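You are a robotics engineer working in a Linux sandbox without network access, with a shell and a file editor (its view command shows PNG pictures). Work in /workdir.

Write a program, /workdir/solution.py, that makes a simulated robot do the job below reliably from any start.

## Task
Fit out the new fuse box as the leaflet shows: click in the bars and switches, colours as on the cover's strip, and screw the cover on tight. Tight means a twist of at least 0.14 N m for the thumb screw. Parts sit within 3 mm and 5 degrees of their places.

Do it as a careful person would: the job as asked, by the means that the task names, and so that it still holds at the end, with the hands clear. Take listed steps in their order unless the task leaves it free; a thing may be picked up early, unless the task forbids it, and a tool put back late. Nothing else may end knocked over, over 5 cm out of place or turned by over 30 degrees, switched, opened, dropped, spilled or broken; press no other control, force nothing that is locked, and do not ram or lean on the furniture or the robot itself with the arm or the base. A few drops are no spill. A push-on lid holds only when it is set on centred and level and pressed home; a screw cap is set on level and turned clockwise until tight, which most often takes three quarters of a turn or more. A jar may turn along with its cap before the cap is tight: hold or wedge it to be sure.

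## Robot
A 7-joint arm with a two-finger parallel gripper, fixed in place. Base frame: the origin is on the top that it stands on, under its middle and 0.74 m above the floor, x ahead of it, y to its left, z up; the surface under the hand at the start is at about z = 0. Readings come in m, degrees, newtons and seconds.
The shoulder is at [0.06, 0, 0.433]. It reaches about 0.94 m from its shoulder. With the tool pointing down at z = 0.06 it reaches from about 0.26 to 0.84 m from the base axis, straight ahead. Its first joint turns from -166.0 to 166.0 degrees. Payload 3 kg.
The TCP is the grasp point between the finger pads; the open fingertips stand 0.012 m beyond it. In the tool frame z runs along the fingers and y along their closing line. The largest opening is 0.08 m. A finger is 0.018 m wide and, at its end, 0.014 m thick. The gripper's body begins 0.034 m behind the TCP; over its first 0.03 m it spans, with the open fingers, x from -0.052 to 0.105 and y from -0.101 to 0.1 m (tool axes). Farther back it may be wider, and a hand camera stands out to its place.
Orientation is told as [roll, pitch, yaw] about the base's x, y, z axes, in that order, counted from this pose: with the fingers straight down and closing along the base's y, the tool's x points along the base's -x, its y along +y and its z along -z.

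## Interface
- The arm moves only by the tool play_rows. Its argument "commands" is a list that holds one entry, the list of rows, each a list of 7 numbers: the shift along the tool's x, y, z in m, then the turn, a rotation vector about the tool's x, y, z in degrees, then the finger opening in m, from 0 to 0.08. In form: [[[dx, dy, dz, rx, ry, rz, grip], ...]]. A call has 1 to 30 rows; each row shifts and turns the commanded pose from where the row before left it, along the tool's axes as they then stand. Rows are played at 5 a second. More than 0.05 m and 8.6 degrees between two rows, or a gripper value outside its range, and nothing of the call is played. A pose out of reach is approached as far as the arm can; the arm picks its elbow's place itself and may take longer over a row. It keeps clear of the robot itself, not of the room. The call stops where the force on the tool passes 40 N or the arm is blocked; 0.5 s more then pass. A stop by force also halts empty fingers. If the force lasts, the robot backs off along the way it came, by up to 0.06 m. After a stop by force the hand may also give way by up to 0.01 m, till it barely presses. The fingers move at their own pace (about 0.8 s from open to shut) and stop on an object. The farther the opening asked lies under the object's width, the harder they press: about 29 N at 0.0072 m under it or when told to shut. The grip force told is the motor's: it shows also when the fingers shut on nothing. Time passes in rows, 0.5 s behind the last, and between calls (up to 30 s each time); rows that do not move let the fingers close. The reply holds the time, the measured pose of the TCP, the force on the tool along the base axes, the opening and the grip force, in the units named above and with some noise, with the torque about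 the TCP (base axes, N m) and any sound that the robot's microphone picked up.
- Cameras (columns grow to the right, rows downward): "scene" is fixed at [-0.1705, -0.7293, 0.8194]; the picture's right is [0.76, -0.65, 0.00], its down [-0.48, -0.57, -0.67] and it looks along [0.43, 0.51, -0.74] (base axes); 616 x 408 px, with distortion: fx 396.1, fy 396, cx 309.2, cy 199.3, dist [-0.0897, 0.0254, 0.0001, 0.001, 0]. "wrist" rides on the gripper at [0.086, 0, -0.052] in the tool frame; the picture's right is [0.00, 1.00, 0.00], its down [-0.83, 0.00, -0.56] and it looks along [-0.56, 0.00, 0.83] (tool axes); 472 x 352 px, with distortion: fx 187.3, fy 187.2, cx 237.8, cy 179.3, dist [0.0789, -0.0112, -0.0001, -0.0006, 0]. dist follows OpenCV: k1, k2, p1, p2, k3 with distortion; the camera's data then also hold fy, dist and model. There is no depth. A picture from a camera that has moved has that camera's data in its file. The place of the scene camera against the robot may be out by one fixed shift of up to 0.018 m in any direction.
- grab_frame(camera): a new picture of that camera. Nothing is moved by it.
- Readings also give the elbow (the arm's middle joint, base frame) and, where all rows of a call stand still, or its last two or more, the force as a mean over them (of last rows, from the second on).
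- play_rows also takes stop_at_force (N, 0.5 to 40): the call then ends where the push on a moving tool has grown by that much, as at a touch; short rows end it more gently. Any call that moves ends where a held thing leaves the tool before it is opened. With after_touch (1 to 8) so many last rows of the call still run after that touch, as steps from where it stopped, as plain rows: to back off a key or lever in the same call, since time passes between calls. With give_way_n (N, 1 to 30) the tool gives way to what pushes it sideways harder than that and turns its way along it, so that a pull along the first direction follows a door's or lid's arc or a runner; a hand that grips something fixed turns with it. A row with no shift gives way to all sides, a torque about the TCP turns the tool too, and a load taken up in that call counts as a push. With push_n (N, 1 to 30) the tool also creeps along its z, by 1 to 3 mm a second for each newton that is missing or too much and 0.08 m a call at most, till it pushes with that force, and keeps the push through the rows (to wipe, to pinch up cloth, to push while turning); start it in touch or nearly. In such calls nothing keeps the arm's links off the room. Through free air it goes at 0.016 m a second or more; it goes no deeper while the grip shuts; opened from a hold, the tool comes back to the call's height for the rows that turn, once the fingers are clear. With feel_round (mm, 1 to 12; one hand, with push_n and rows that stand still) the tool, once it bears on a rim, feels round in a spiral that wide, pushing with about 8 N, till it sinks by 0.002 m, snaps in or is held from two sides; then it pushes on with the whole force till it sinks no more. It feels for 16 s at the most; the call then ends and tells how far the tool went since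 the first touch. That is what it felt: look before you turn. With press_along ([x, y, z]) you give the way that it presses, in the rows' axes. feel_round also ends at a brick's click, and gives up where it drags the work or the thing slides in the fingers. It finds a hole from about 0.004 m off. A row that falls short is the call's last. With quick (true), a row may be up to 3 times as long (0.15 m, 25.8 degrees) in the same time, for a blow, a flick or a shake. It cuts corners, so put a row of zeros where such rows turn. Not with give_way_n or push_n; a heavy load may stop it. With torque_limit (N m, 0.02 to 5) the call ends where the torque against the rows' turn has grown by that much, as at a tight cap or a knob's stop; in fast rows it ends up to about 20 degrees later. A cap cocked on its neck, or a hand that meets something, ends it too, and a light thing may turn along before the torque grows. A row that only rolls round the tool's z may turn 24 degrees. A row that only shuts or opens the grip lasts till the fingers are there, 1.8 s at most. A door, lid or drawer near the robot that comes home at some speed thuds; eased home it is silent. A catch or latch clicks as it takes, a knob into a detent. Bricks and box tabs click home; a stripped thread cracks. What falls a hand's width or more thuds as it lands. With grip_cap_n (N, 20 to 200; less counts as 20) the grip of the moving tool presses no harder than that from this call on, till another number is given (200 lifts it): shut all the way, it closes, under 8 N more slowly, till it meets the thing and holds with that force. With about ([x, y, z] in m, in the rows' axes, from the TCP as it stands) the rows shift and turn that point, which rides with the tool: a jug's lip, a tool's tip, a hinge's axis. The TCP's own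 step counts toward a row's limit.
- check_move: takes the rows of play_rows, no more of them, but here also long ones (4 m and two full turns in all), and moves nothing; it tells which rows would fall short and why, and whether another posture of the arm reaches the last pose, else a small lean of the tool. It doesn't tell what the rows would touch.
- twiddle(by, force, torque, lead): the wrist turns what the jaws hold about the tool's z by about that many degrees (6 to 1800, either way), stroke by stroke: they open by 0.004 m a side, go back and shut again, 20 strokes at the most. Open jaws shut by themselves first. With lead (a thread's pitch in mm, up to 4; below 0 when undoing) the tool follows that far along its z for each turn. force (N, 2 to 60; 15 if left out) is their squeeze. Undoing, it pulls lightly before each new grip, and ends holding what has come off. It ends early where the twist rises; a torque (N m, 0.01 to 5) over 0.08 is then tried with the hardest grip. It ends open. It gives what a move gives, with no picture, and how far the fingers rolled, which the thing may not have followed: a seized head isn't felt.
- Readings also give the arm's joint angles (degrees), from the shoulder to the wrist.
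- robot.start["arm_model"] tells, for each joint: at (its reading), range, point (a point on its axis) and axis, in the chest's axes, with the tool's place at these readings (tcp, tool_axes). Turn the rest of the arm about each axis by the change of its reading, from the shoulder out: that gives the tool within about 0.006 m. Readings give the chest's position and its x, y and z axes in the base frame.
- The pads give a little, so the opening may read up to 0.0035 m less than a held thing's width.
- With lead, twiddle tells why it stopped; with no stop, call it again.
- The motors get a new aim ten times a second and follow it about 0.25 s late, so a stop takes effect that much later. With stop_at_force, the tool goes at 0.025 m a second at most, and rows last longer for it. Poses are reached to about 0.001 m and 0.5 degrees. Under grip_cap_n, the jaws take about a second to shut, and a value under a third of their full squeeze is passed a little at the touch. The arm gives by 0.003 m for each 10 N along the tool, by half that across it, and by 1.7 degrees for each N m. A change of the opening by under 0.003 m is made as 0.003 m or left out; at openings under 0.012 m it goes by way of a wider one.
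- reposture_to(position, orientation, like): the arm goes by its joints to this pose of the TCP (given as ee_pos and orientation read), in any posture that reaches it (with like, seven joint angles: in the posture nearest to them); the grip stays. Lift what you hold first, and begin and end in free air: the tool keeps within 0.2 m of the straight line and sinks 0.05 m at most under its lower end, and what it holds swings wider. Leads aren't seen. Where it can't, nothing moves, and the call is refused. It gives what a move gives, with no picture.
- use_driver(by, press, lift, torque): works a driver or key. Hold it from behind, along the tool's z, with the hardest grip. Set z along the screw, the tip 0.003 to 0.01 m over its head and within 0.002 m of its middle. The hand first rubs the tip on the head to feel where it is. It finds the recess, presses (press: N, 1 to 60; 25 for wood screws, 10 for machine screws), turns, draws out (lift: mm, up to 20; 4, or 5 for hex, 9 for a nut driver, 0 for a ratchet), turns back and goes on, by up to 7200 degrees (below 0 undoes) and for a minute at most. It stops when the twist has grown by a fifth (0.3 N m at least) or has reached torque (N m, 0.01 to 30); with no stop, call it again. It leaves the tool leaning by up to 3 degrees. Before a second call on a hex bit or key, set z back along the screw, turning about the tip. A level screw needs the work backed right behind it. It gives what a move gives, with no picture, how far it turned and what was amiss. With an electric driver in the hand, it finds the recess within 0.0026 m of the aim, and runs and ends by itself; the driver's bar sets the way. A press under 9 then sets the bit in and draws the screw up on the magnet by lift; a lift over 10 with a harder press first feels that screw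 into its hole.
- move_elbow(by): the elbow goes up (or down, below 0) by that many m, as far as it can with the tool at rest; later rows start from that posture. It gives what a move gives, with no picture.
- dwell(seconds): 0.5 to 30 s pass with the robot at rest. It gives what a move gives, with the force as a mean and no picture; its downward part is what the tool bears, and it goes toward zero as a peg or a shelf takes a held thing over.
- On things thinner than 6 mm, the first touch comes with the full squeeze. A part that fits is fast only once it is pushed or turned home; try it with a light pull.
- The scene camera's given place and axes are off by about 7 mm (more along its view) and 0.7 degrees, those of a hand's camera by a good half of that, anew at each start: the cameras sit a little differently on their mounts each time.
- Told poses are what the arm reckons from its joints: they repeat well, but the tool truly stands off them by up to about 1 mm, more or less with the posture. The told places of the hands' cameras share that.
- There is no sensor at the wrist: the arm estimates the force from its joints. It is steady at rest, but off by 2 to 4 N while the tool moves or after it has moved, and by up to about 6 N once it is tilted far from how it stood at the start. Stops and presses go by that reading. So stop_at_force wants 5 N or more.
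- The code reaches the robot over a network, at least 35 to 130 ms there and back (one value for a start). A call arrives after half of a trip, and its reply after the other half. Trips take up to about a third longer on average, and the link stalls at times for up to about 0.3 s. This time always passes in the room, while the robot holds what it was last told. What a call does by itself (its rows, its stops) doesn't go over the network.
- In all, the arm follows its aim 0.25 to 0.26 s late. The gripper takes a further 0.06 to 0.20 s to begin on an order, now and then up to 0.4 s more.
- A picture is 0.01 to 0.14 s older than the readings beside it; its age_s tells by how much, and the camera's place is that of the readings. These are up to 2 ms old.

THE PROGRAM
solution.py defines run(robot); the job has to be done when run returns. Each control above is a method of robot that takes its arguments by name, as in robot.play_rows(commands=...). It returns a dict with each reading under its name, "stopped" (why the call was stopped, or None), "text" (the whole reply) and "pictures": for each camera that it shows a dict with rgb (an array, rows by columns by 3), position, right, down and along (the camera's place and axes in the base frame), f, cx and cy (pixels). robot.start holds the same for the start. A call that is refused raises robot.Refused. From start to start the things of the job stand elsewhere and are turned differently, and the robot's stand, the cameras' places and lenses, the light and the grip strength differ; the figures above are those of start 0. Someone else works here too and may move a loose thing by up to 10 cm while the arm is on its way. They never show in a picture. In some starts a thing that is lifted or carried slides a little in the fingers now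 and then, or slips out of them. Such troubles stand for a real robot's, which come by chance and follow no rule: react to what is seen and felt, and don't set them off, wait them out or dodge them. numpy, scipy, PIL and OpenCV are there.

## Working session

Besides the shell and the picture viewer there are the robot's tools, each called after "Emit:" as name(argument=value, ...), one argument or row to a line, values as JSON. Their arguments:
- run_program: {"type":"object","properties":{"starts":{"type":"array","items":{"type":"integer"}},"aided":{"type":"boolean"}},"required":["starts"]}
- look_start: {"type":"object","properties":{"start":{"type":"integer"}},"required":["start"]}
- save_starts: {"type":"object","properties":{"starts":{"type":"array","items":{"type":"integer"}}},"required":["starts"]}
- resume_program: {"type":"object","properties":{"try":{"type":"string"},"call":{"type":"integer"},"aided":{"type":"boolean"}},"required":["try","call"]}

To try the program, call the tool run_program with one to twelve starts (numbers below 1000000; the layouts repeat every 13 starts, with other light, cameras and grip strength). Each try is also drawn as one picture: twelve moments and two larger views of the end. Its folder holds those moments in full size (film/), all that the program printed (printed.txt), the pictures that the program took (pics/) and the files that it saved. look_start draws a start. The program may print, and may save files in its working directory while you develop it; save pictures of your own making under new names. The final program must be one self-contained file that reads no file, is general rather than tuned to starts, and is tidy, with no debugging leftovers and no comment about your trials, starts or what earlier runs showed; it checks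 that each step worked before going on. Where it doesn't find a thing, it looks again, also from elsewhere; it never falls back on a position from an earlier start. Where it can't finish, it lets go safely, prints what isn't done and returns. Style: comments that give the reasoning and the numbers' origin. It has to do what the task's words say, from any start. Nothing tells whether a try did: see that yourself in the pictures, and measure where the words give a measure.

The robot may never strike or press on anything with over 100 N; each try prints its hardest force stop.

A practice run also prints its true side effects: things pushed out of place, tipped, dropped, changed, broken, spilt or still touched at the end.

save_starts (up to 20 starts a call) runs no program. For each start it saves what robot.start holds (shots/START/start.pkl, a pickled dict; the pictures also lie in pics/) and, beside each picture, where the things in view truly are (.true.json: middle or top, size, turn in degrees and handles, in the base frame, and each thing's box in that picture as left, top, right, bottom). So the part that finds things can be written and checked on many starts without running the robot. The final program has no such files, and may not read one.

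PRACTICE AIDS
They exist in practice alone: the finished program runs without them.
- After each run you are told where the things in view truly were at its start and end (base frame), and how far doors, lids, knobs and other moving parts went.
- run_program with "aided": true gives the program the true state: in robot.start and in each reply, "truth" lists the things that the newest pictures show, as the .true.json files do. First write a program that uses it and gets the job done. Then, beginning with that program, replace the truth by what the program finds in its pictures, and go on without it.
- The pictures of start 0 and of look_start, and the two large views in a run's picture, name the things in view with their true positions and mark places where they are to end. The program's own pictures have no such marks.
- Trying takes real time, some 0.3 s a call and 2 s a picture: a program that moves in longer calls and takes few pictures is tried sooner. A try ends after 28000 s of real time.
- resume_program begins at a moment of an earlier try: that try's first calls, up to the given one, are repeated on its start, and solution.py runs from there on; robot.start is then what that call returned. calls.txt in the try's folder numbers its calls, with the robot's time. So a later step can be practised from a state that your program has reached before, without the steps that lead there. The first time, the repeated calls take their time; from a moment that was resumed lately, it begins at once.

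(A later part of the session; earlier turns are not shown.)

```bash
cd /workdir; ls; wc -l src/*.py; cat dev/mk.py; cat dev/ed.py
```

```text
dev
pics
runs
shots
solution.py
src
src_025
src_027
start0
v
   73 src/a_geom.py
  245 src/b_shapes.py
  339 src/c_vision.py
  163 src/d_arm.py
  186 src/e_bench.py
  310 src/f_plan.py
  301 src/g_hands.py
  310 src/h_job.py
 1927 total
"""mk.py [final] | [stop=N] [state=runs/X/sNN.pkl] [extra=file]"""
import sys,glob,pickle,os
os.chdir('/workdir')
o=dict(a.split('=') for a in sys.argv[1:] if '=' in a)
s=''.join(open(f).read() for f in sorted(glob.glob('src/[0a-z]_*.py')))
if 'final' not in sys.argv:
    if 'extra' in o: s+='\n'+open(o['extra']).read()
    st=None;k=0
    if 'state' in o:
        d=pickle.load(open(o['state'],'rb'))
        if 'pic' in d:
            d=d['state'];f=[f for f in sorted(glob.glob(os.path.dirname(o['state'])+'/s[0-9]*.pkl')) if pickle.load(open(f,'rb'))['call']<=d['call']][-1];e=pickle.load(open(f,'rb'));d['table']=e['table'];o['state']=f
            d['things']=[(*t[:3],min((u for u in e['things'] if u[0]==t[0]),key=lambda u:abs(u[2]-t[2]).sum())[3],t[4]) for t in d['things']]
        st=pickle.dumps(d);k=int(o['state'][-6:-4]);print('resume at call',d['call'],'step',k)
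    s+=f'\nSTOP_AFTER={o.get("stop",99)}\nSKIP_TO={k}\nSTATE={st!r}\n'+open('dev/hook.py').read()
if 'drop' in o:
    s+=f"\nDROP_P={o['drop']};DROP_SEED={o.get('seed',0)};DROP_EARLY={o.get('early',.45)};DROP_LATE={o.get('late',20)};DROP_KINDS={o.get('kinds','bar,busbar,switch,breaker,screw').split(',')};SKIP_STEPS={o.get('skip','tighten').split(',')}\n"+open('dev/drops.py').read()
open('solution.py','w').write(s);compile(s,'solution.py','exec')
def sub(f,a,b,n=1):
    f='/workdir/'+(f if '/' in f else {'a':'src/a_geom.py','b':'src/b_shapes.py','c':'src/c_vision.py','d':'src/d_arm.py','e':'src/e_bench.py','f':'src/f_plan.py','g':'src/g_hands.py','h':'src/h_job.py'}[f])
    s=open(f).read();assert s.count(a)>=1,(f,a);open(f,'w').write(s.replace(a,b) if n==0 else s.replace(a,b,n))
def between(f,a,b,new):
    f='/workdir/'+(f if '/' in f else {'a':'src/a_geom.py','b':'src/b_shapes.py','c':'src/c_vision.py','d':'src/d_arm.py','e':'src/e_bench.py','f':'src/f_plan.py','g':'src/g_hands.py','h':'src/h_job.py'}[f])
    s=open(f).read();i=s.index(a);j=s.index(b,i) if b else len(s);open(f,'w').write(s[:i]+new+s[j:])
```

```bash
cd /workdir; cat src/a_geom.py src/b_shapes.py
```

```text
import collections
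import contextlib
import functools
import itertools
import math

import cv2
import numpy as np
from scipy.optimize import linear_sum_assignment
from scipy.spatial.transform import Rotation


# ------------------------------------------------------------------ poses (4 x 4, mm)

def shift(x=0.0, y=0.0, z=0.0):
    pose = np.eye(4)
    pose[:3, 3] = x, y, z
    return pose


def turn(x=0.0, y=0.0, z=0.0):
    """The turn by a rotation vector in degrees."""
    pose = np.eye(4)
    pose[:3, :3] = cv2.Rodrigues(np.radians([x, y, z]).astype(float))[0]
    return pose


def upright(x, y, yaw, z=0.0):
    return shift(x, y, z) @ turn(z=yaw)


def inverse(pose):
    back = np.eye(4)
    back[:3, :3] = pose[:3, :3].T
    back[:3, 3] = -pose[:3, 3] @ pose[:3, :3]
    return back


def carry(pose, points):
    return np.asarray(points, float) @ pose[:3, :3].T + pose[:3, 3]


def twist(pose):
    """A pose as six numbers: its shift, then its rotation vector in degrees."""
    return np.r_[pose[:3, 3], Rotation.from_matrix(pose[:3, :3]).as_rotvec(degrees=True)]


def untwist(six):
    return shift(*six[:3]) @ turn(*six[3:])


def apart(a, b):
    """Distance (mm) and angle (degrees) between two poses."""
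    six = twist(inverse(a) @ b)
    return np.linalg.norm(six[:3]), np.linalg.norm(six[3:])


def blend(a, b, share):
    return a @ untwist(twist(inverse(a) @ b) * share)


def yaw_of(pose):
    return math.degrees(math.atan2(pose[1, 0], pose[0, 0]))


def wrap(angle, middle=0.0):
    return (angle - middle + 180) % 360 - 180 + middle


def unit(vectors):
    return vectors / np.maximum(np.linalg.norm(vectors, axis=-1, keepdims=True), 1e-9)


# ------------------------------------------------------------------ shapes

# Rough colours (red, green, blue as shares of white). They only say which way
# the colour changes across an edge.
TONES = dict(white=(1, 1, 1), dark=(.22, .21, .21), steel=(.85, .86, .88), grey=(.36, .35, .36),
             wood=(.85, .68, .47), board=(.55, .4, .24), brass=(.68, .52, .2), copper=(.5, .3, .2),
             table=(.54, .42, .33), paint=(.5, .42, .58), red=(.95, .35, .33), purple=(.62, .45, .8),
             blue=(.33, .48, .78), green=(.33, .6, .33), yellow=(.98, .85, .35), orange=(.98, .65, .38),
             black=(.3, .3, .3))


def block(x0, x1, y0, y1, z0, z1, tone):
    x0, x1, y0, y1 = *sorted((x0, x1)), *sorted((y0, y1))
    return np.array([(x0, y0), (x1, y0), (x1, y1), (x0, y1)], float), z0, z1, tone


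def rod(x, y, radius, z0, z1, tone, sides=12):
    angles = np.arange(sides) * 2 * math.pi / sides
    radius *= 2 / (1 + math.cos(math.pi / sides))
    return np.c_[x + radius * np.cos(angles), y + radius * np.sin(angles)], z0, z1, tone


def label(x0, x1, y0, y1, z, tone):
    return block(x0, x1, y0, y1, z - .1, z + .1, tone)


class Shape:
    """A union of upright convex prisms, kept as bounding planes and as points along the edges.

    The first prism's tone is the one that the shape is known by."""

    def __init__(self, prisms, step=2.0):
        self.prisms, self.tone, self.step = prisms, prisms[0][3], step
        planes, self.first, self.corners, tones, edges = [], [], [], [], []
        for outline, z0, z1, tone in prisms:
            self.first.append(len(planes))
            self.corners.append(np.array([(*corner, z) for corner in outline for z in (z0, z1)]))
            planes += [(0, 0, 1, z1), (0, 0, -1, -z0)]
            for a, b in zip(outline, np.roll(outline, -1, 0)):
                normal = unit(np.array([b[1] - a[1], a[0] - b[0]]))
                planes.append((*normal, 0, normal @ a))
                edges.append(((*a, z1), (*b, z1)))
                if z1 - z0 > 1:
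                    edges += [((*a, z0), (*b, z0)), ((*a, z0), (*a, z1))]
            tones += [TONES[tone]] * (len(outline) + 2)
        planes = np.array(planes, np.float32)
        self.normals, self.offsets, self.tones = planes[:, :3], planes[:, 3], np.array(tones)
        self.owner = np.searchsorted(self.first, np.arange(len(planes)), 'right') - 1
        points, tangents, ranks = [], [], []
        for a, b in np.array(edges, float):
            count = max(1, round(np.linalg.norm(b - a) / step))
            points.append(a + np.outer((np.arange(count) + .5) / count, b - a))
            tangents.append(np.tile(unit(b - a), (count, 1)))
            ranks.append(np.arange(count) - count // 2)
        self.points, self.tangents, self.ranks = map(np.concatenate, (points, tangents, ranks))
        self.low, self.high = self.points.min(0), self.points.max(0)
        self.middle = (self.low + self.high) / 2
        self.radius = np.linalg.norm(self.high - self.middle)
        self.vertices = np.concatenate(self.corners)

    def joined(self, other, pose):
        """This shape with another standing upright in it."""
        return Shape(self.prisms + [(outline @ pose[:2, :2].T + pose[:2, 3], z0 + pose[2, 3], z1 + pose[2, 3], tone)
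                                    for outline, z0, z1, tone in other.prisms])

    def near(self, points, margin):
        return ((points > self.low - margin) & (points < self.high + margin)).all(1)

    def distance(self, points):
        """How far each point lies outside (negative inside); a little short at corners."""
        heights = points.astype(np.float32) @ self.normals.T - self.offsets
        return np.maximum.reduceat(heights, self.first, 1).min(1)

    def trace(self, origin, rays):
        """Where rays from one point first meet the shape: distance (inf for none) and plane."""
        slope = rays.astype(np.float32) @ self.normals.T
        slope[abs(slope) < 1e-7] = 1e-7
        at = (self.offsets - self.normals @ origin.astype(np.float32)) / slope
        entries = np.where(slope < 0, at, -np.inf)
        enter = np.maximum.reduceat(entries, self.first, 1)
        leave = np.minimum.reduceat(np.where(slope > 0, at, np.inf), self.first, 1)
        enter[(enter >= leave) | (enter <= 0)] = np.inf
        prism = enter.argmin(1)
        plane = np.where(self.owner == prism[:, None], entries, -np.inf).argmax(1)
        return enter.min(1), plane


class Thing:
    """A shape at a pose in the base frame."""

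    def __init__(self, name, shape, pose):
        self.name, self.shape, self.pose = name, shape, pose
        self.lost = self.fresh = self.doubtful = False
        # The colours seen on it, and the tool's poses at which it could not be taken.
        self.colours, self.snags = [], []

    def at(self, pose):
        return Thing(self.name, self.shape, pose)

    @property
    def middle(self):
        return carry(self.pose, self.shape.middle)

    @property
    def bounds(self):
        vertices = carry(self.pose, self.shape.vertices)
        return vertices.min(0), vertices.max(0)


def gap(a, b, enough=30.0):
    """Clearance between two things, counted up to enough.

    Convex bodies overlap only if an edge of one enters the other."""
    (low_a, high_a), (low_b, high_b) = a.bounds, b.bounds
    if max((low_a - high_b).max(), (low_b - high_a).max()) > enough:
        return enough
    least = enough
    for one, other in ((a, b), (b, a)):
        points = carry(inverse(other.pose) @ one.pose, one.shape.points)
        points = points[other.shape.near(points, enough)]
        if len(points):
            least = min(least, float(other.shape.distance(points).min()))
    return least


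def overlap(a, b):
    """Whether two things would fill the same space, with the inner halves of their prisms."""
    return any(other.shape.distance(carry(inverse(other.pose) @ one.pose, np.concatenate(
        [np.r_[(corners + corners.mean(0)) / 2, [corners.mean(0)]] for corners in one.shape.corners]))).min() < -1.5
        for one, other in ((a, b), (b, a))) or gap(a, b, 1) < -3


def room(things, others, enough=30.0):
    return min((gap(thing, other, enough) for thing in things for other in others), default=enough)


def lowest(things):
    return min(thing.bounds[0][2] for thing in things)


# The kit's sizes in mm, measured in pictures of it. Every part has its origin under its middle.
# In the box and the cover x runs along the rail and +y is the side of the earth and neutral bars.
MODULE = 18
FLOOR, CLIP_TOP, RIM, POST_TOP, POST_X = 17.5, 22.5, 45.0, 76.0, 133.0
ON_RAIL = 30.5
BAR_SEATS = {'neutral bar': (60, 60, 40, 'blue'), 'earth bar': (-60, 60, 40, 'green'),
             'busbar': (-18, -34, 81, 'orange')}


def box_shape():
    parts = [block(-147.3, 147.3, -82.3, 82.3, 13, FLOOR, 'white'), block(-167.1, 167.1, -99.5, 99.5, 0, 13, 'board'),
             block(-108.7, 108.7, -17.6, 17.6, 34.4, 35.2, 'steel'), block(-108.7, 108.7, -12, 12, FLOOR, 34.4, 'steel')]
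    for side in (-1, 1):
        parts += [block(-150, 150, side * 82.3, side * 84.9, 13, RIM, 'white'),
                  block(side * 147.3, side * 150, -82.3, 82.3, 13, RIM, 'white'),
                  block(side * 108.7, side * 115.6, -19.7, 19.7, 29, 48.8, 'steel'),
                  rod(side * POST_X, 0, 8, FLOOR, 62, 'white'), rod(side * POST_X, 0, 7.8, 62, POST_TOP, 'brass'),
                  rod(side * POST_X, 0, 2.5, POST_TOP - .1, POST_TOP + .1, 'dark', 8)]
    for x, y, half, tone in BAR_SEATS.values():
        length, width = (25, 5) if half < 50 else (30, 4.5)
        parts.append(label(x - length, x + length, y - width, y + width, FLOOR, tone))
        for end in (-1, 1):
            inner, outer = x + end * (half + .6), x + end * (half + 3.2)
            parts.append(block(inner, outer, y - 9.2, y + 9.2, FLOOR, CLIP_TOP, 'white'))
            parts += [block(inner - end * 7, inner, y + side * 6.6, y + side * 9.2, FLOOR, CLIP_TOP, 'white') for side in (-1, 1)]
    return Shape(parts)


@functools.cache
def breaker_shape(modules, tone='paint'):
    half = modules * MODULE / 2 - .15
    parts = [block(-half, half, -26, 41, 5.7, 44, 'white'), block(-half, half, -41, -26, 11.3, 44, 'white'),
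             block(-half, half, -26, -18, 0, 5.7, 'white'), block(-half, half, 18, 41, 0, 5.7, 'white'),
             block(-half, half, -22.5, 22.5, 44, 62, 'white'),
             label(1.2 - half, half - 1.2, 1.5, 20.9, 62, tone), label(2.4 - half, half - 2.4, -17.9, -2.2, 62, 'dark'),
             block(3 - half, half - 3, -17, -10.2, 62, 69.5, tone)]
    for x in (np.arange(modules) - (modules - 1) / 2) * MODULE:
        parts += [rod(x, y, 3.7, 43.9, 44.1, 'grey', 8) for y in (-32, 32)]
    return Shape(parts)


def bar_shape(tone):
    return Shape([block(-40, 40, -6, 6, 0, 20, tone), block(-37, 37, -4, 4, 20, 29, 'brass')])


def busbar_shape():
    pins = [block(k * MODULE - 2, k * MODULE + 2, -.6, .6, 11, 23, 'copper') for k in range(-4, 5)]
    return Shape([block(-81, 81, -6, 6, 0, 11, 'grey')] + pins)


COVER_TOP, HANDLE_Y, STRIP_Y = 33.3, -46.0, 33.2


def cover_shape():
    under = COVER_TOP - 2
    parts = [block(-50, 50, HANDLE_Y - 5, HANDLE_Y + 5, COVER_TOP, 49, 'white'),
             label(-107.3, 107.3, STRIP_Y - 3.9, STRIP_Y + 3.9, COVER_TOP, 'paint'),
             label(-45, 45, 62.5, 73.7, COVER_TOP, 'yellow')]
    for side in (-1, 1):
        parts += [block(-150, 150, side * 23.4, side * 85, under, COVER_TOP, 'white'),
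                  block(side * 109, side * 150, -23.4, 23.4, under, COVER_TOP, 'white'),
                  block(-150, 150, side * 82.5, side * 85, 0, under, 'white'),
                  block(side * 147.5, side * 150, -82.5, 82.5, 0, under, 'white'),
                  rod(side * POST_X, 0, 3.3, COVER_TOP - .1, COVER_TOP + .1, 'dark', 8)]
    return Shape(parts)


def rack_shape():
    return Shape([block(-45, 45, -22, 22, 0, 22, 'wood')])


def leaflet_shape():
    return Shape([block(-210, 210, 3, 305, -3, 0, 'white')])


def screw_shape():
    return Shape([rod(0, 0, 10.7, 19, 29, 'dark', 16), rod(0, 0, 2.5, 0, 19, 'steel', 8)])


@functools.cache
def finger_shape(opening, extra=0.0):
    """Both fingers in the tool frame: pads 18 x 14 up to 12 beyond the TCP, thicker behind them, then their slide."""
    parts = [block(-22, 22, -101, 101, -45, -34, 'dark')]
    for side in (-1, 1):
        for z0, z1, thick in ((-8, 12 + extra, 14), (-15, -8, 20), (-34, -15, 27)):
            parts.append(block(-9 - extra, 9 + extra, side * (opening / 2 - extra), side * (opening / 2 + thick + extra),
                               z0, z1, 'dark'))
    return Shape(parts)


# The hand's body, the block on its back, its camera and its neck, as the scene camera shows them.
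PALM = Shape([block(-22, 22, -101, 101, -60, -34, 'white'), block(-32, 32, -101, 101, -155, -60, 'white'),
              block(-53, 0, -17, 17, -86, -48, 'dark'), block(0, 114, -16, 16, -100, -51, 'dark'),
              rod(0, 0, 60, -330, -110, 'white', 8)], 4)
# The housing of the joint before the last, along its axis; the forearm meets it at either end.
WRIST = Shape([rod(0, 0, 60, -130, 130, 'white', 8)], 10)
# The room's wall, counted from the foot of the leaflet, which stands some 200 before it and up to 8 degrees askew.
WALL = Shape([(np.array([(0, 190), (side * 900, 64), (side * 900, 600), (0, 600)], float)[::side], 0, 900, 'copper')
              for side in (-1, 1)], 100)

# The plate that the arm stands on overhangs the table; behind it stands a mast.
STAND = Thing('stand', Shape([block(-210, 140, -130, 230, 70, 100, 'dark'), rod(0, 0, 110, 0, 70, 'steel'),
                              rod(60, 0, 75, 100, 400, 'white'), rod(-170, 180, 30, 100, 900, 'dark')]), np.eye(4))
```

```bash
cd /workdir; cat src/c_vision.py
```

```text
# ------------------------------------------------------------------ pictures

class Eye:
    """What all wrist pictures share: the camera's told mount and the correction found for it."""

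    def __init__(self, mount):
        self.mount, self.fix, self.calibrated = mount, np.eye(4), False


def camera_pose(picture):
    pose = shift(*np.array(picture['position']) * 1000)
    pose[:3, :3] = Rotation.from_matrix(np.array([picture[k] for k in ('right', 'down', 'along')]).T).as_matrix()
    return pose


class Photo:
    """A wrist picture, scaled so that white is about 1 in each colour."""

    def __init__(self, picture, eye, tcp, opening):
        # The camera's told place strays from the tool's by up to 1 mm with the posture. Moves count from
        # the tool's, so that is used, with the camera's axes, which are told more finely.
        self.eye, self.tool = eye, camera_pose(picture) @ inverse(eye.mount)
        self.tool[:3, 3] = tcp
        self.focal = np.array([picture['f'], picture.get('fy', picture['f'])])
        self.centre = np.array([picture['cx'], picture['cy']])
        self.lens = np.array(picture.get('dist', np.zeros(5)))[:4]
        # Drawn a little too large, the fingers also cover the blur round their outline.
        self.fingers = Thing('fingers', finger_shape(round(opening), 1.2), self.tool)
        rgb = np.asarray(picture['rgb'], np.float32)
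        self.size = np.array(rgb.shape[1::-1])
        # The fingers and the kit are white, so the brightest unclipped pixels give the light's colour.
        pixels = cv2.blur(rgb, (3, 3))[::2, ::2].reshape(-1, 3)
        darkest = np.where(pixels.max(1) < 250, pixels.min(1), 0)
        self.image = rgb / np.median(pixels[darkest >= np.percentile(darkest, 96)], 0).clip(1)

    @property
    def pose(self):
        return self.tool @ self.eye.mount @ self.eye.fix

    def project(self, points):
        local = carry(inverse(self.pose), points)
        x, y = (local[..., k] / np.maximum(local[..., 2], 1e-3) for k in (0, 1))
        r2 = np.minimum(x * x + y * y, 4)
        k1, k2, p1, p2 = self.lens
        radial = 1 + k1 * r2 + k2 * r2 * r2
        return self.centre + self.focal * np.stack([x * radial + 2 * p1 * x * y + p2 * (r2 + 2 * x * x),
                                                    y * radial + 2 * p2 * x * y + p1 * (r2 + 2 * y * y)], -1)

    def inside(self, pixels, border=3):
        return ((pixels > border) & (pixels < self.size - 1 - border)).all(-1)

    def free_of(self, things):
        """A mask of the pixels that neither the fingers nor these things cover."""
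        mask = np.ones(self.image.shape[:2], np.float32)
        for thing in (self.fingers, *things):
            for corners in thing.shape.corners:
                points = carry(thing.pose, corners)
                ahead = carry(inverse(self.pose), points)[:, 2] > 5
                if ahead.sum() > 2:
                    pixels = self.project(points[ahead]).clip(-3000, 3000)
                    cv2.fillConvexPoly(mask, cv2.convexHull(np.round(pixels).astype(np.int32)), 0)
        return mask

    def sample(self, pixels, image=None):
        pixels = pixels.astype(np.float32)
        return cv2.remap(self.image if image is None else image, pixels[..., 0], pixels[..., 1],
                         cv2.INTER_CUBIC, borderMode=cv2.BORDER_REPLICATE)


def hue(rgb):
    """Colours with their brightness taken out."""
    level = rgb.mean(-1, keepdims=True).clip(0)
    return (rgb - level) / (level + .12)


def render(origin, rays, things):
    """Distance, expected colour, surface normal and index of the thing (-1: the table) along each ray."""
    depth = origin[2] / np.maximum(-rays[:, 2], 1e-3) + 5
    colour, normal = np.tile(TONES['table'], (len(rays), 1)), np.tile((0., 0., 1.), (len(rays), 1))
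    which = np.full(len(rays), -1)
    for index, thing in enumerate(things):
        offset = thing.middle - origin
        close = np.nonzero(offset @ offset - np.maximum(rays @ offset, 0) ** 2 < thing.shape.radius ** 2 + 1)[0]
        if len(close):
            reach, plane = thing.shape.trace(carry(inverse(thing.pose), origin), rays[close] @ thing.pose[:3, :3])
            nearer = reach < depth[close]
            hit, plane = close[nearer], plane[nearer]
            depth[hit], which[hit] = reach[nearer], index
            normal[hit] = thing.shape.normals[plane] @ thing.pose[:3, :3].T
            # The light comes from above: sides show about 70 % as bright as tops.
            colour[hit] = thing.shape.tones[plane] * (.7 + .3 * normal[hit, 2:].clip(0))
    return depth, colour, normal, which


class Outline:
    """The edge points of a thing that a photo should show, and how the colour changes across each."""

    def __init__(self, photo, thing, others, spacing=3.0):
        self.photo, self.thing = photo, thing
        shape, origin = thing.shape, photo.pose[:3, 3]
        points, tangents = carry(thing.pose, shape.points), shape.tangents @ thing.pose[:3, :3].T
        pixels = photo.project(points)
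        stretch = np.linalg.norm(photo.project(points + tangents) - pixels, axis=1)
        stride = np.maximum(1, np.round(spacing / shape.step / np.maximum(stretch, .05)))
        keep = np.nonzero(photo.inside(pixels, 5) & (shape.ranks % stride == 0) & (stretch > .1))[0]
        points, tangents = points[keep], tangents[keep]
        reach = np.linalg.norm(points - origin, axis=1)
        rays = unit(points - origin)
        # One ray to the edge itself and one most of a pixel to either side of it.
        across = unit(np.cross(rays, tangents))
        aside = across * .7 / photo.focal[0]
        depth, colour, normal, which = (part.reshape(3, len(keep), *part.shape[1:]) for part in render(
            origin, unit(np.concatenate([rays, rays - aside, rays + aside])), [thing, photo.fingers, *others]))
        change = colour[2] - colour[1]
        plain = (abs(change).max(1) < .05) & ((normal[1] * normal[2]).sum(1) > .8) & (abs(depth[1] - depth[2]) < 4 + reach / 80)
        blocked = (depth[0] < reach - .8) | ((which != 0) & (depth < reach)).any(0) | (which == 1).any(0)
        good = ~plain & ~blocked & (which[1:] == 0).any(0)
        self.points, self.tangents = shape.points[keep[good]], shape.tangents[keep[good]]
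        # A shadow keeps the hue but can outweigh a small step in brightness.
        step = np.log(colour[2].mean(1) / colour[1].mean(1))[:, None]
        self.across, self.change = across[good], (hue(colour[2]) - hue(colour[1]) + .3 * (step - step.clip(-.35, .35)))[good]
        # Between like colours only shading marks an edge, and it may go either way.
        tones = colour / (.7 + .3 * normal[..., 2:].clip(0))
        self.strong = (np.linalg.norm([tones[2] - tones[1], change], axis=2).min(0) > .27 * tones[1:].mean((0, 2)) + .05)[good]

    def match(self, radius):
        """Look for each edge within radius pixels along its normal."""
        photo, pose = self.photo, self.thing.pose
        points = carry(pose, self.points)
        pixels = photo.project(points)
        along = unit(photo.project(points + self.tangents @ pose[:3, :3].T) - pixels)
        self.normals = along[:, ::-1] * (1, -1)
        self.normals *= np.sign(((photo.project(points + self.across) - pixels) * self.normals).sum(1))[:, None]
        steps = np.arange(-radius - 2.5, radius + 2.51, .5)
        line = pixels[:, None] + steps[:, None] * self.normals[:, None]
        profile = sum(photo.sample(line + k * along[:, None]) for k in (-1, 0, 1)) / 3
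        # The lens blurs light, not pixel values; squaring undoes the gamma that would shift each edge.
        level = profile.mean((1, 2), keepdims=True)
        light, hues = (profile ** 2).mean(2, keepdims=True) / (2 * level * (level + .3) + .01), hue(profile)
        # The camera blurs hue more than brightness, so hue is compared over three pixels, brightness over one.
        fine = light[:, 4:-2] - light[:, 2:-4]
        slope = fine + .5 * (hues[:, 6:] - hues[:, :-6])
        wanted = (slope * unit(self.change)[:, None]).sum(2)
        slope = np.where(self.strong[:, None], wanted + np.minimum(wanted, abs(fine[..., 0])), np.linalg.norm(slope, axis=2))
        before, peak, after, steps = slope[:, :-2], slope[:, 1:-1], slope[:, 2:], steps[4:-4]
        merit = np.where((peak >= before) & (peak > after), peak * np.exp(-.5 * (steps / (.6 * radius)) ** 2), -1)
        best = np.arange(len(points)), merit.argmax(1)
        before, peak, after = before[best], peak[best], after[best]
        self.offsets = steps[best[1]] + .25 * (before - after) / np.minimum(before - 2 * peak + after, -1e-6)
        self.found = (merit[best] > 0) & (peak > .03)
        self.weights = self.found * np.where(self.strong, 1, .4) * np.clip(peak / .15, 0, 1)
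        self.targets = pixels + self.offsets[:, None] * self.normals

    def equations(self):
        """Misses in pixels and their rates of change with the thing's and the camera's six motions."""
        photo, pose = self.photo, self.thing.pose
        points = carry(pose, self.points)
        pixels = photo.project(points)
        pull = np.stack([((photo.project(points + step) - pixels) * self.normals).sum(1) * 10
                         for step in np.eye(3) / 10], 1)
        rates = [np.c_[push, np.radians(np.cross(local, push))] for push, local in (
            (pull @ pose[:3, :3], self.points), (-pull @ photo.pose[:3, :3], carry(inverse(photo.pose), points)))]
        return ((pixels - self.targets) * self.normals).sum(1), *rates


# How far each of a thing's six motions (mm and degrees, in the base frame) is expected to be off.
ON_TABLE = (30, 30, .02, .02, .02, 15)


def fit(things, photos, others=(), slack=ON_TABLE, radii=(5, 3, 2, 2), calibrate=False, frame=np.eye(4)):
    """Move the things (and, to calibrate, the camera on its mount) until their edges lie on those in the photos.

    slack counts along the axes of frame. Returns for each thing the share of its clear edges
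    that was found within a pixel, and their number."""
    eye, count = photos[0].eye, len(things)
    homes = [thing.pose for thing in things]
    stiffness = np.r_[np.tile(1 / np.array(slack, float) ** 2, count), np.array([8., 8, 8, 1, 1, 1]) ** -2 if calibrate else [1e9] * 6]
    axes = [np.kron(np.eye(2), home[:3, :3].T @ frame[:3, :3]) for home in homes]
    start, state = eye.fix, np.zeros(6 * count + 6)
    for index, radius in enumerate(radii):
        if index in (0, len(radii) // 2):
            outlines = [(k, Outline(photo, thing, [t for t in (*things, *others) if t is not thing]))
                        for k, thing in enumerate(things) for photo in photos
                        if photo.inside(photo.project(carry(thing.pose, thing.shape.points[::20]))).any()]
            outlines = [(k, outline) for k, outline in outlines if len(outline.points)]
        for _, outline in outlines:
            outline.match(radius)
        for _ in range(3):
            matrix, vector = np.diag(stiffness), stiffness * state
            for k, outline in outlines:
                miss, own, camera = outline.equations()
                rates = np.c_[own @ axes[k], camera]
                # Neighbouring points err alike, so each counts as good to about a pixel only.
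                weights = outline.weights / (1 + (miss / max(.4, radius / 4)) ** 2)
                slots = np.r_[6 * k:6 * k + 6, 6 * count:6 * count + 6]
                matrix[np.ix_(slots, slots)] += rates.T @ (rates * weights[:, None])
                vector[slots] += rates.T @ (miss * weights)
            state -= np.linalg.solve(matrix, vector)
            for k, thing in enumerate(things):
                thing.pose = homes[k] @ untwist(axes[k] @ state[6 * k:6 * k + 6])
            if calibrate:
                eye.fix = start @ untwist(state[-6:])
    hits, totals = np.zeros(count), np.zeros(count)
    for k, outline in outlines:
        outline.match(2)
        hits[k] += (outline.strong & outline.found & (abs(outline.offsets) < 1)).sum()
        totals[k] += outline.strong.sum()
    return hits / np.maximum(totals, 1), totals


def shade(rgb):
    """Colours as brightness and two hue numbers, weighted so that a shadow changes them little."""
    level = rgb.mean(-1).clip(0) + .15
    return np.stack([.4 * np.log(level), (rgb[..., 0] - rgb[..., 1]) / level, (rgb[..., 1] - rgb[..., 2]) / level], -1)


def affinity(rgb, tone):
    """1 for the tone, 0 for the table's colour and for others as far from it."""
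    wanted = shade(np.array(TONES[tone]) * .9)
    return (1.2 - np.linalg.norm(shade(rgb) - wanted, axis=-1)
            / np.linalg.norm(shade(np.array(TONES['table']) * .9) - wanted)).clip(0, 1)


def colours_of(thing, tone, photos, others):
    """The colours that each photo shows where the thing should have this tone."""
    steps = np.arange(-thing.shape.radius, thing.shape.radius, max(1.5, thing.shape.radius / 30))
    found = []
    for photo in photos:
        origin = photo.pose[:3, 3]
        right = unit(np.cross(thing.middle - origin, photo.pose[:3, 1]))
        points = thing.middle + steps[:, None, None] * unit(np.cross(thing.middle - origin, right)) + steps[:, None] * right
        pixels = photo.project(points)
        inside = photo.inside(pixels)
        if inside.any():
            _, colour, _, which = render(origin, unit(points[inside] - origin), [thing, photo.fingers, *others])
            chosen = (which == 0) & (abs(unit(colour) - unit(np.array(TONES[tone]))).max(1) < 1e-4)
            if chosen.sum() > 8:
                found.append(photo.sample(pixels)[inside][chosen])
    return found


def hue_cost(samples, tone):
    """How badly the colours seen fit a tone. Glare adds white, so the most colourful view counts."""
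    def tint(rgb):
        return np.stack([rgb[..., 0] - rgb[..., 1], rgb[..., 1] - rgb[..., 2]], -1) / (rgb.mean(-1, keepdims=True) + .2)
    seen = max((tint(colours).mean(0) for colours in samples), key=np.linalg.norm, default=np.zeros(2))
    strength = min(np.linalg.norm(seen) / .25, 1)
    if tone == 'black':
        return strength
    return (1 - strength) * .7 + min(strength * np.linalg.norm(unit(seen) - unit(tint(np.array(TONES[tone])))), 1.2)


def square_grid(centre, count, cell, z):
    steps = np.arange(-count, count + 1) * cell
    x, y = np.meshgrid(centre[0] + steps, centre[1] + steps)
    return np.stack([x, y, np.full_like(x, z)], -1)


def traits(rgb, tone):
    """Three numbers for each pixel: how like the tone it is, and the direction of any edge through it.

    Directions are doubled, so an edge reads the same whichever side the shadow darkens."""
    rgb = np.float32(rgb)
    across, down = (cv2.Sobel(shade(cv2.GaussianBlur(rgb, (0, 0), .6)) * np.float32((1.6, 1, 1)), -1, *order, scale=1 / 8) for order in ((1, 0), (0, 1)))
    xx, yy, xy = ((a * b).sum(-1) for a, b in ((across, across), (down, down), (across, down)))
    strength = xx + yy + .05 ** 2
    return cv2.GaussianBlur(np.float32(np.stack([.6 * affinity(rgb, tone), (xx - yy) / strength, 2 * xy / strength], -1)), (0, 0), 1)


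class Finder:
    """Looks for a model at every turn about z: photos are laid flat at its height and correlated with it as drawn."""

    def __init__(self, model, photos, others):
        self.model, self.tone = model, model.shape.tone
        # Standing upright, the kit's parts look nearly the same after half a turn.
        self.yaws = range(0, 180 if model.pose[2, 2] > .99 else 360, 10)
        points = carry(model.pose, model.shape.points)
        self.level = min(.75 * points[:, 2].max(), 52) if points[:, 2].max() < 150 else 0
        self.extent = np.linalg.norm(points[points[:, 2] < 100, :2], axis=1).max() + 20
        self.cell = float(np.clip(self.extent / 22, 3, 9))
        self.layers = [(photo, photo.free_of(others), cv2.GaussianBlur(photo.image, (0, 0), self.cell / 6))
                       for photo in photos]

    def peaks(self, centre, reach):
        """Scores and poses of the best matches within reach of centre."""
        half, span = math.ceil(self.extent / self.cell) + 2, math.ceil(reach / self.cell)
        grid, patch = (square_grid(centre, count, self.cell, self.level) for count in (half + span, half))
        views = []
        for photo, mask, image in self.layers:
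            pixels = photo.project(grid)
            free = cv2.erode(np.float32(photo.sample(pixels, mask) * photo.inside(pixels) > .5), np.ones((3, 3)))
            origin = photo.pose[:3, 3]
            steepness = -unit(grid[half + span, half + span] - origin)[2]
            if free.mean() * steepness > .08:
                views.append((free.mean() * steepness ** 2, origin, free, free[..., None] * traits(photo.sample(pixels, image), self.tone)))
        views = sorted(views, key=lambda view: -view[0])[:3]
        # A tile without the tone, or without edges, holds nothing.
        if not any(((seen[..., 0] > .2) & (np.hypot(seen[..., 1], seen[..., 2]) > .3))[half // 2:-half // 2, half // 2:-half // 2].sum() > 15
                   for *_, seen in views):
            return []

        def slide(image, kernel):
            return cv2.matchTemplate(image, kernel, cv2.TM_CCORR)

        best, best_yaw = np.zeros((2, 2 * span + 1, 2 * span + 1))
        for yaw in self.yaws:
            thing = self.model.at(upright(*centre[:2], yaw) @ self.model.pose)
            joint = seen_spread = drawn_spread = whole = 0
            for _, origin, free, seen in views:
                _, colour, _, which = render(origin, unit(patch - origin).reshape(-1, 3), [thing])
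                drawn = traits(colour.reshape(patch.shape) * .9, self.tone)
                # Only a band along the model's edges counts; its plain faces may bear print.
                rim = np.minimum(*(cv2.dilate(np.float32(part), np.ones((5, 5))) for part in (
                    (which == 0).reshape(patch.shape[:2]), np.hypot(drawn[..., 1], drawn[..., 2]) > .1)))
                drawn[..., 0] -= (drawn[..., 0] * rim).sum() / max(rim.sum(), 1)
                drawn *= rim[..., None]
                count, power = slide(free, rim) + 1e-3, (drawn * drawn).sum(-1)
                total = slide(seen[..., 0].copy(), rim)
                joint += slide(seen, drawn) - total * slide(free, drawn[..., 0].copy()) / count
                seen_spread += slide((seen * seen).sum(-1), rim) - total * total / count + .02 * count
                drawn_spread += slide(free, power)
                whole = max(whole, power.sum())
            # The added share of one whole view keeps a glimpse of a corner from scoring high.
            score = joint / np.sqrt(seen_spread.clip(1e-3) * (drawn_spread.clip(0) + .3 * whole + 1e-3))
            best_yaw[score > best] = yaw
            best = np.maximum(best, score)
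        rows, columns = np.nonzero((best == cv2.dilate(best, np.ones((5, 5)))) & (best > .25))
        return [(best[r, c], upright(*grid[r + half, c + half, :2], best_yaw[r, c]) @ self.model.pose)
                for r, c in zip(rows, columns)]

    def search(self, centre, reach):
        """The same over a wide area, tile by tile, since the view of a thing changes with its place."""
        tile = min(reach, 1.4 * self.extent)
        steps = np.arange(-round(reach / tile / 2 - .01), round(reach / tile / 2 - .01) + 1) * 2 * tile
        found = [peak for x in steps for y in steps if math.hypot(x, y) < reach + tile
                 for peak in self.peaks((centre[0] + x, centre[1] + y), tile)]
        return sorted(found, key=lambda peak: -peak[0])
```

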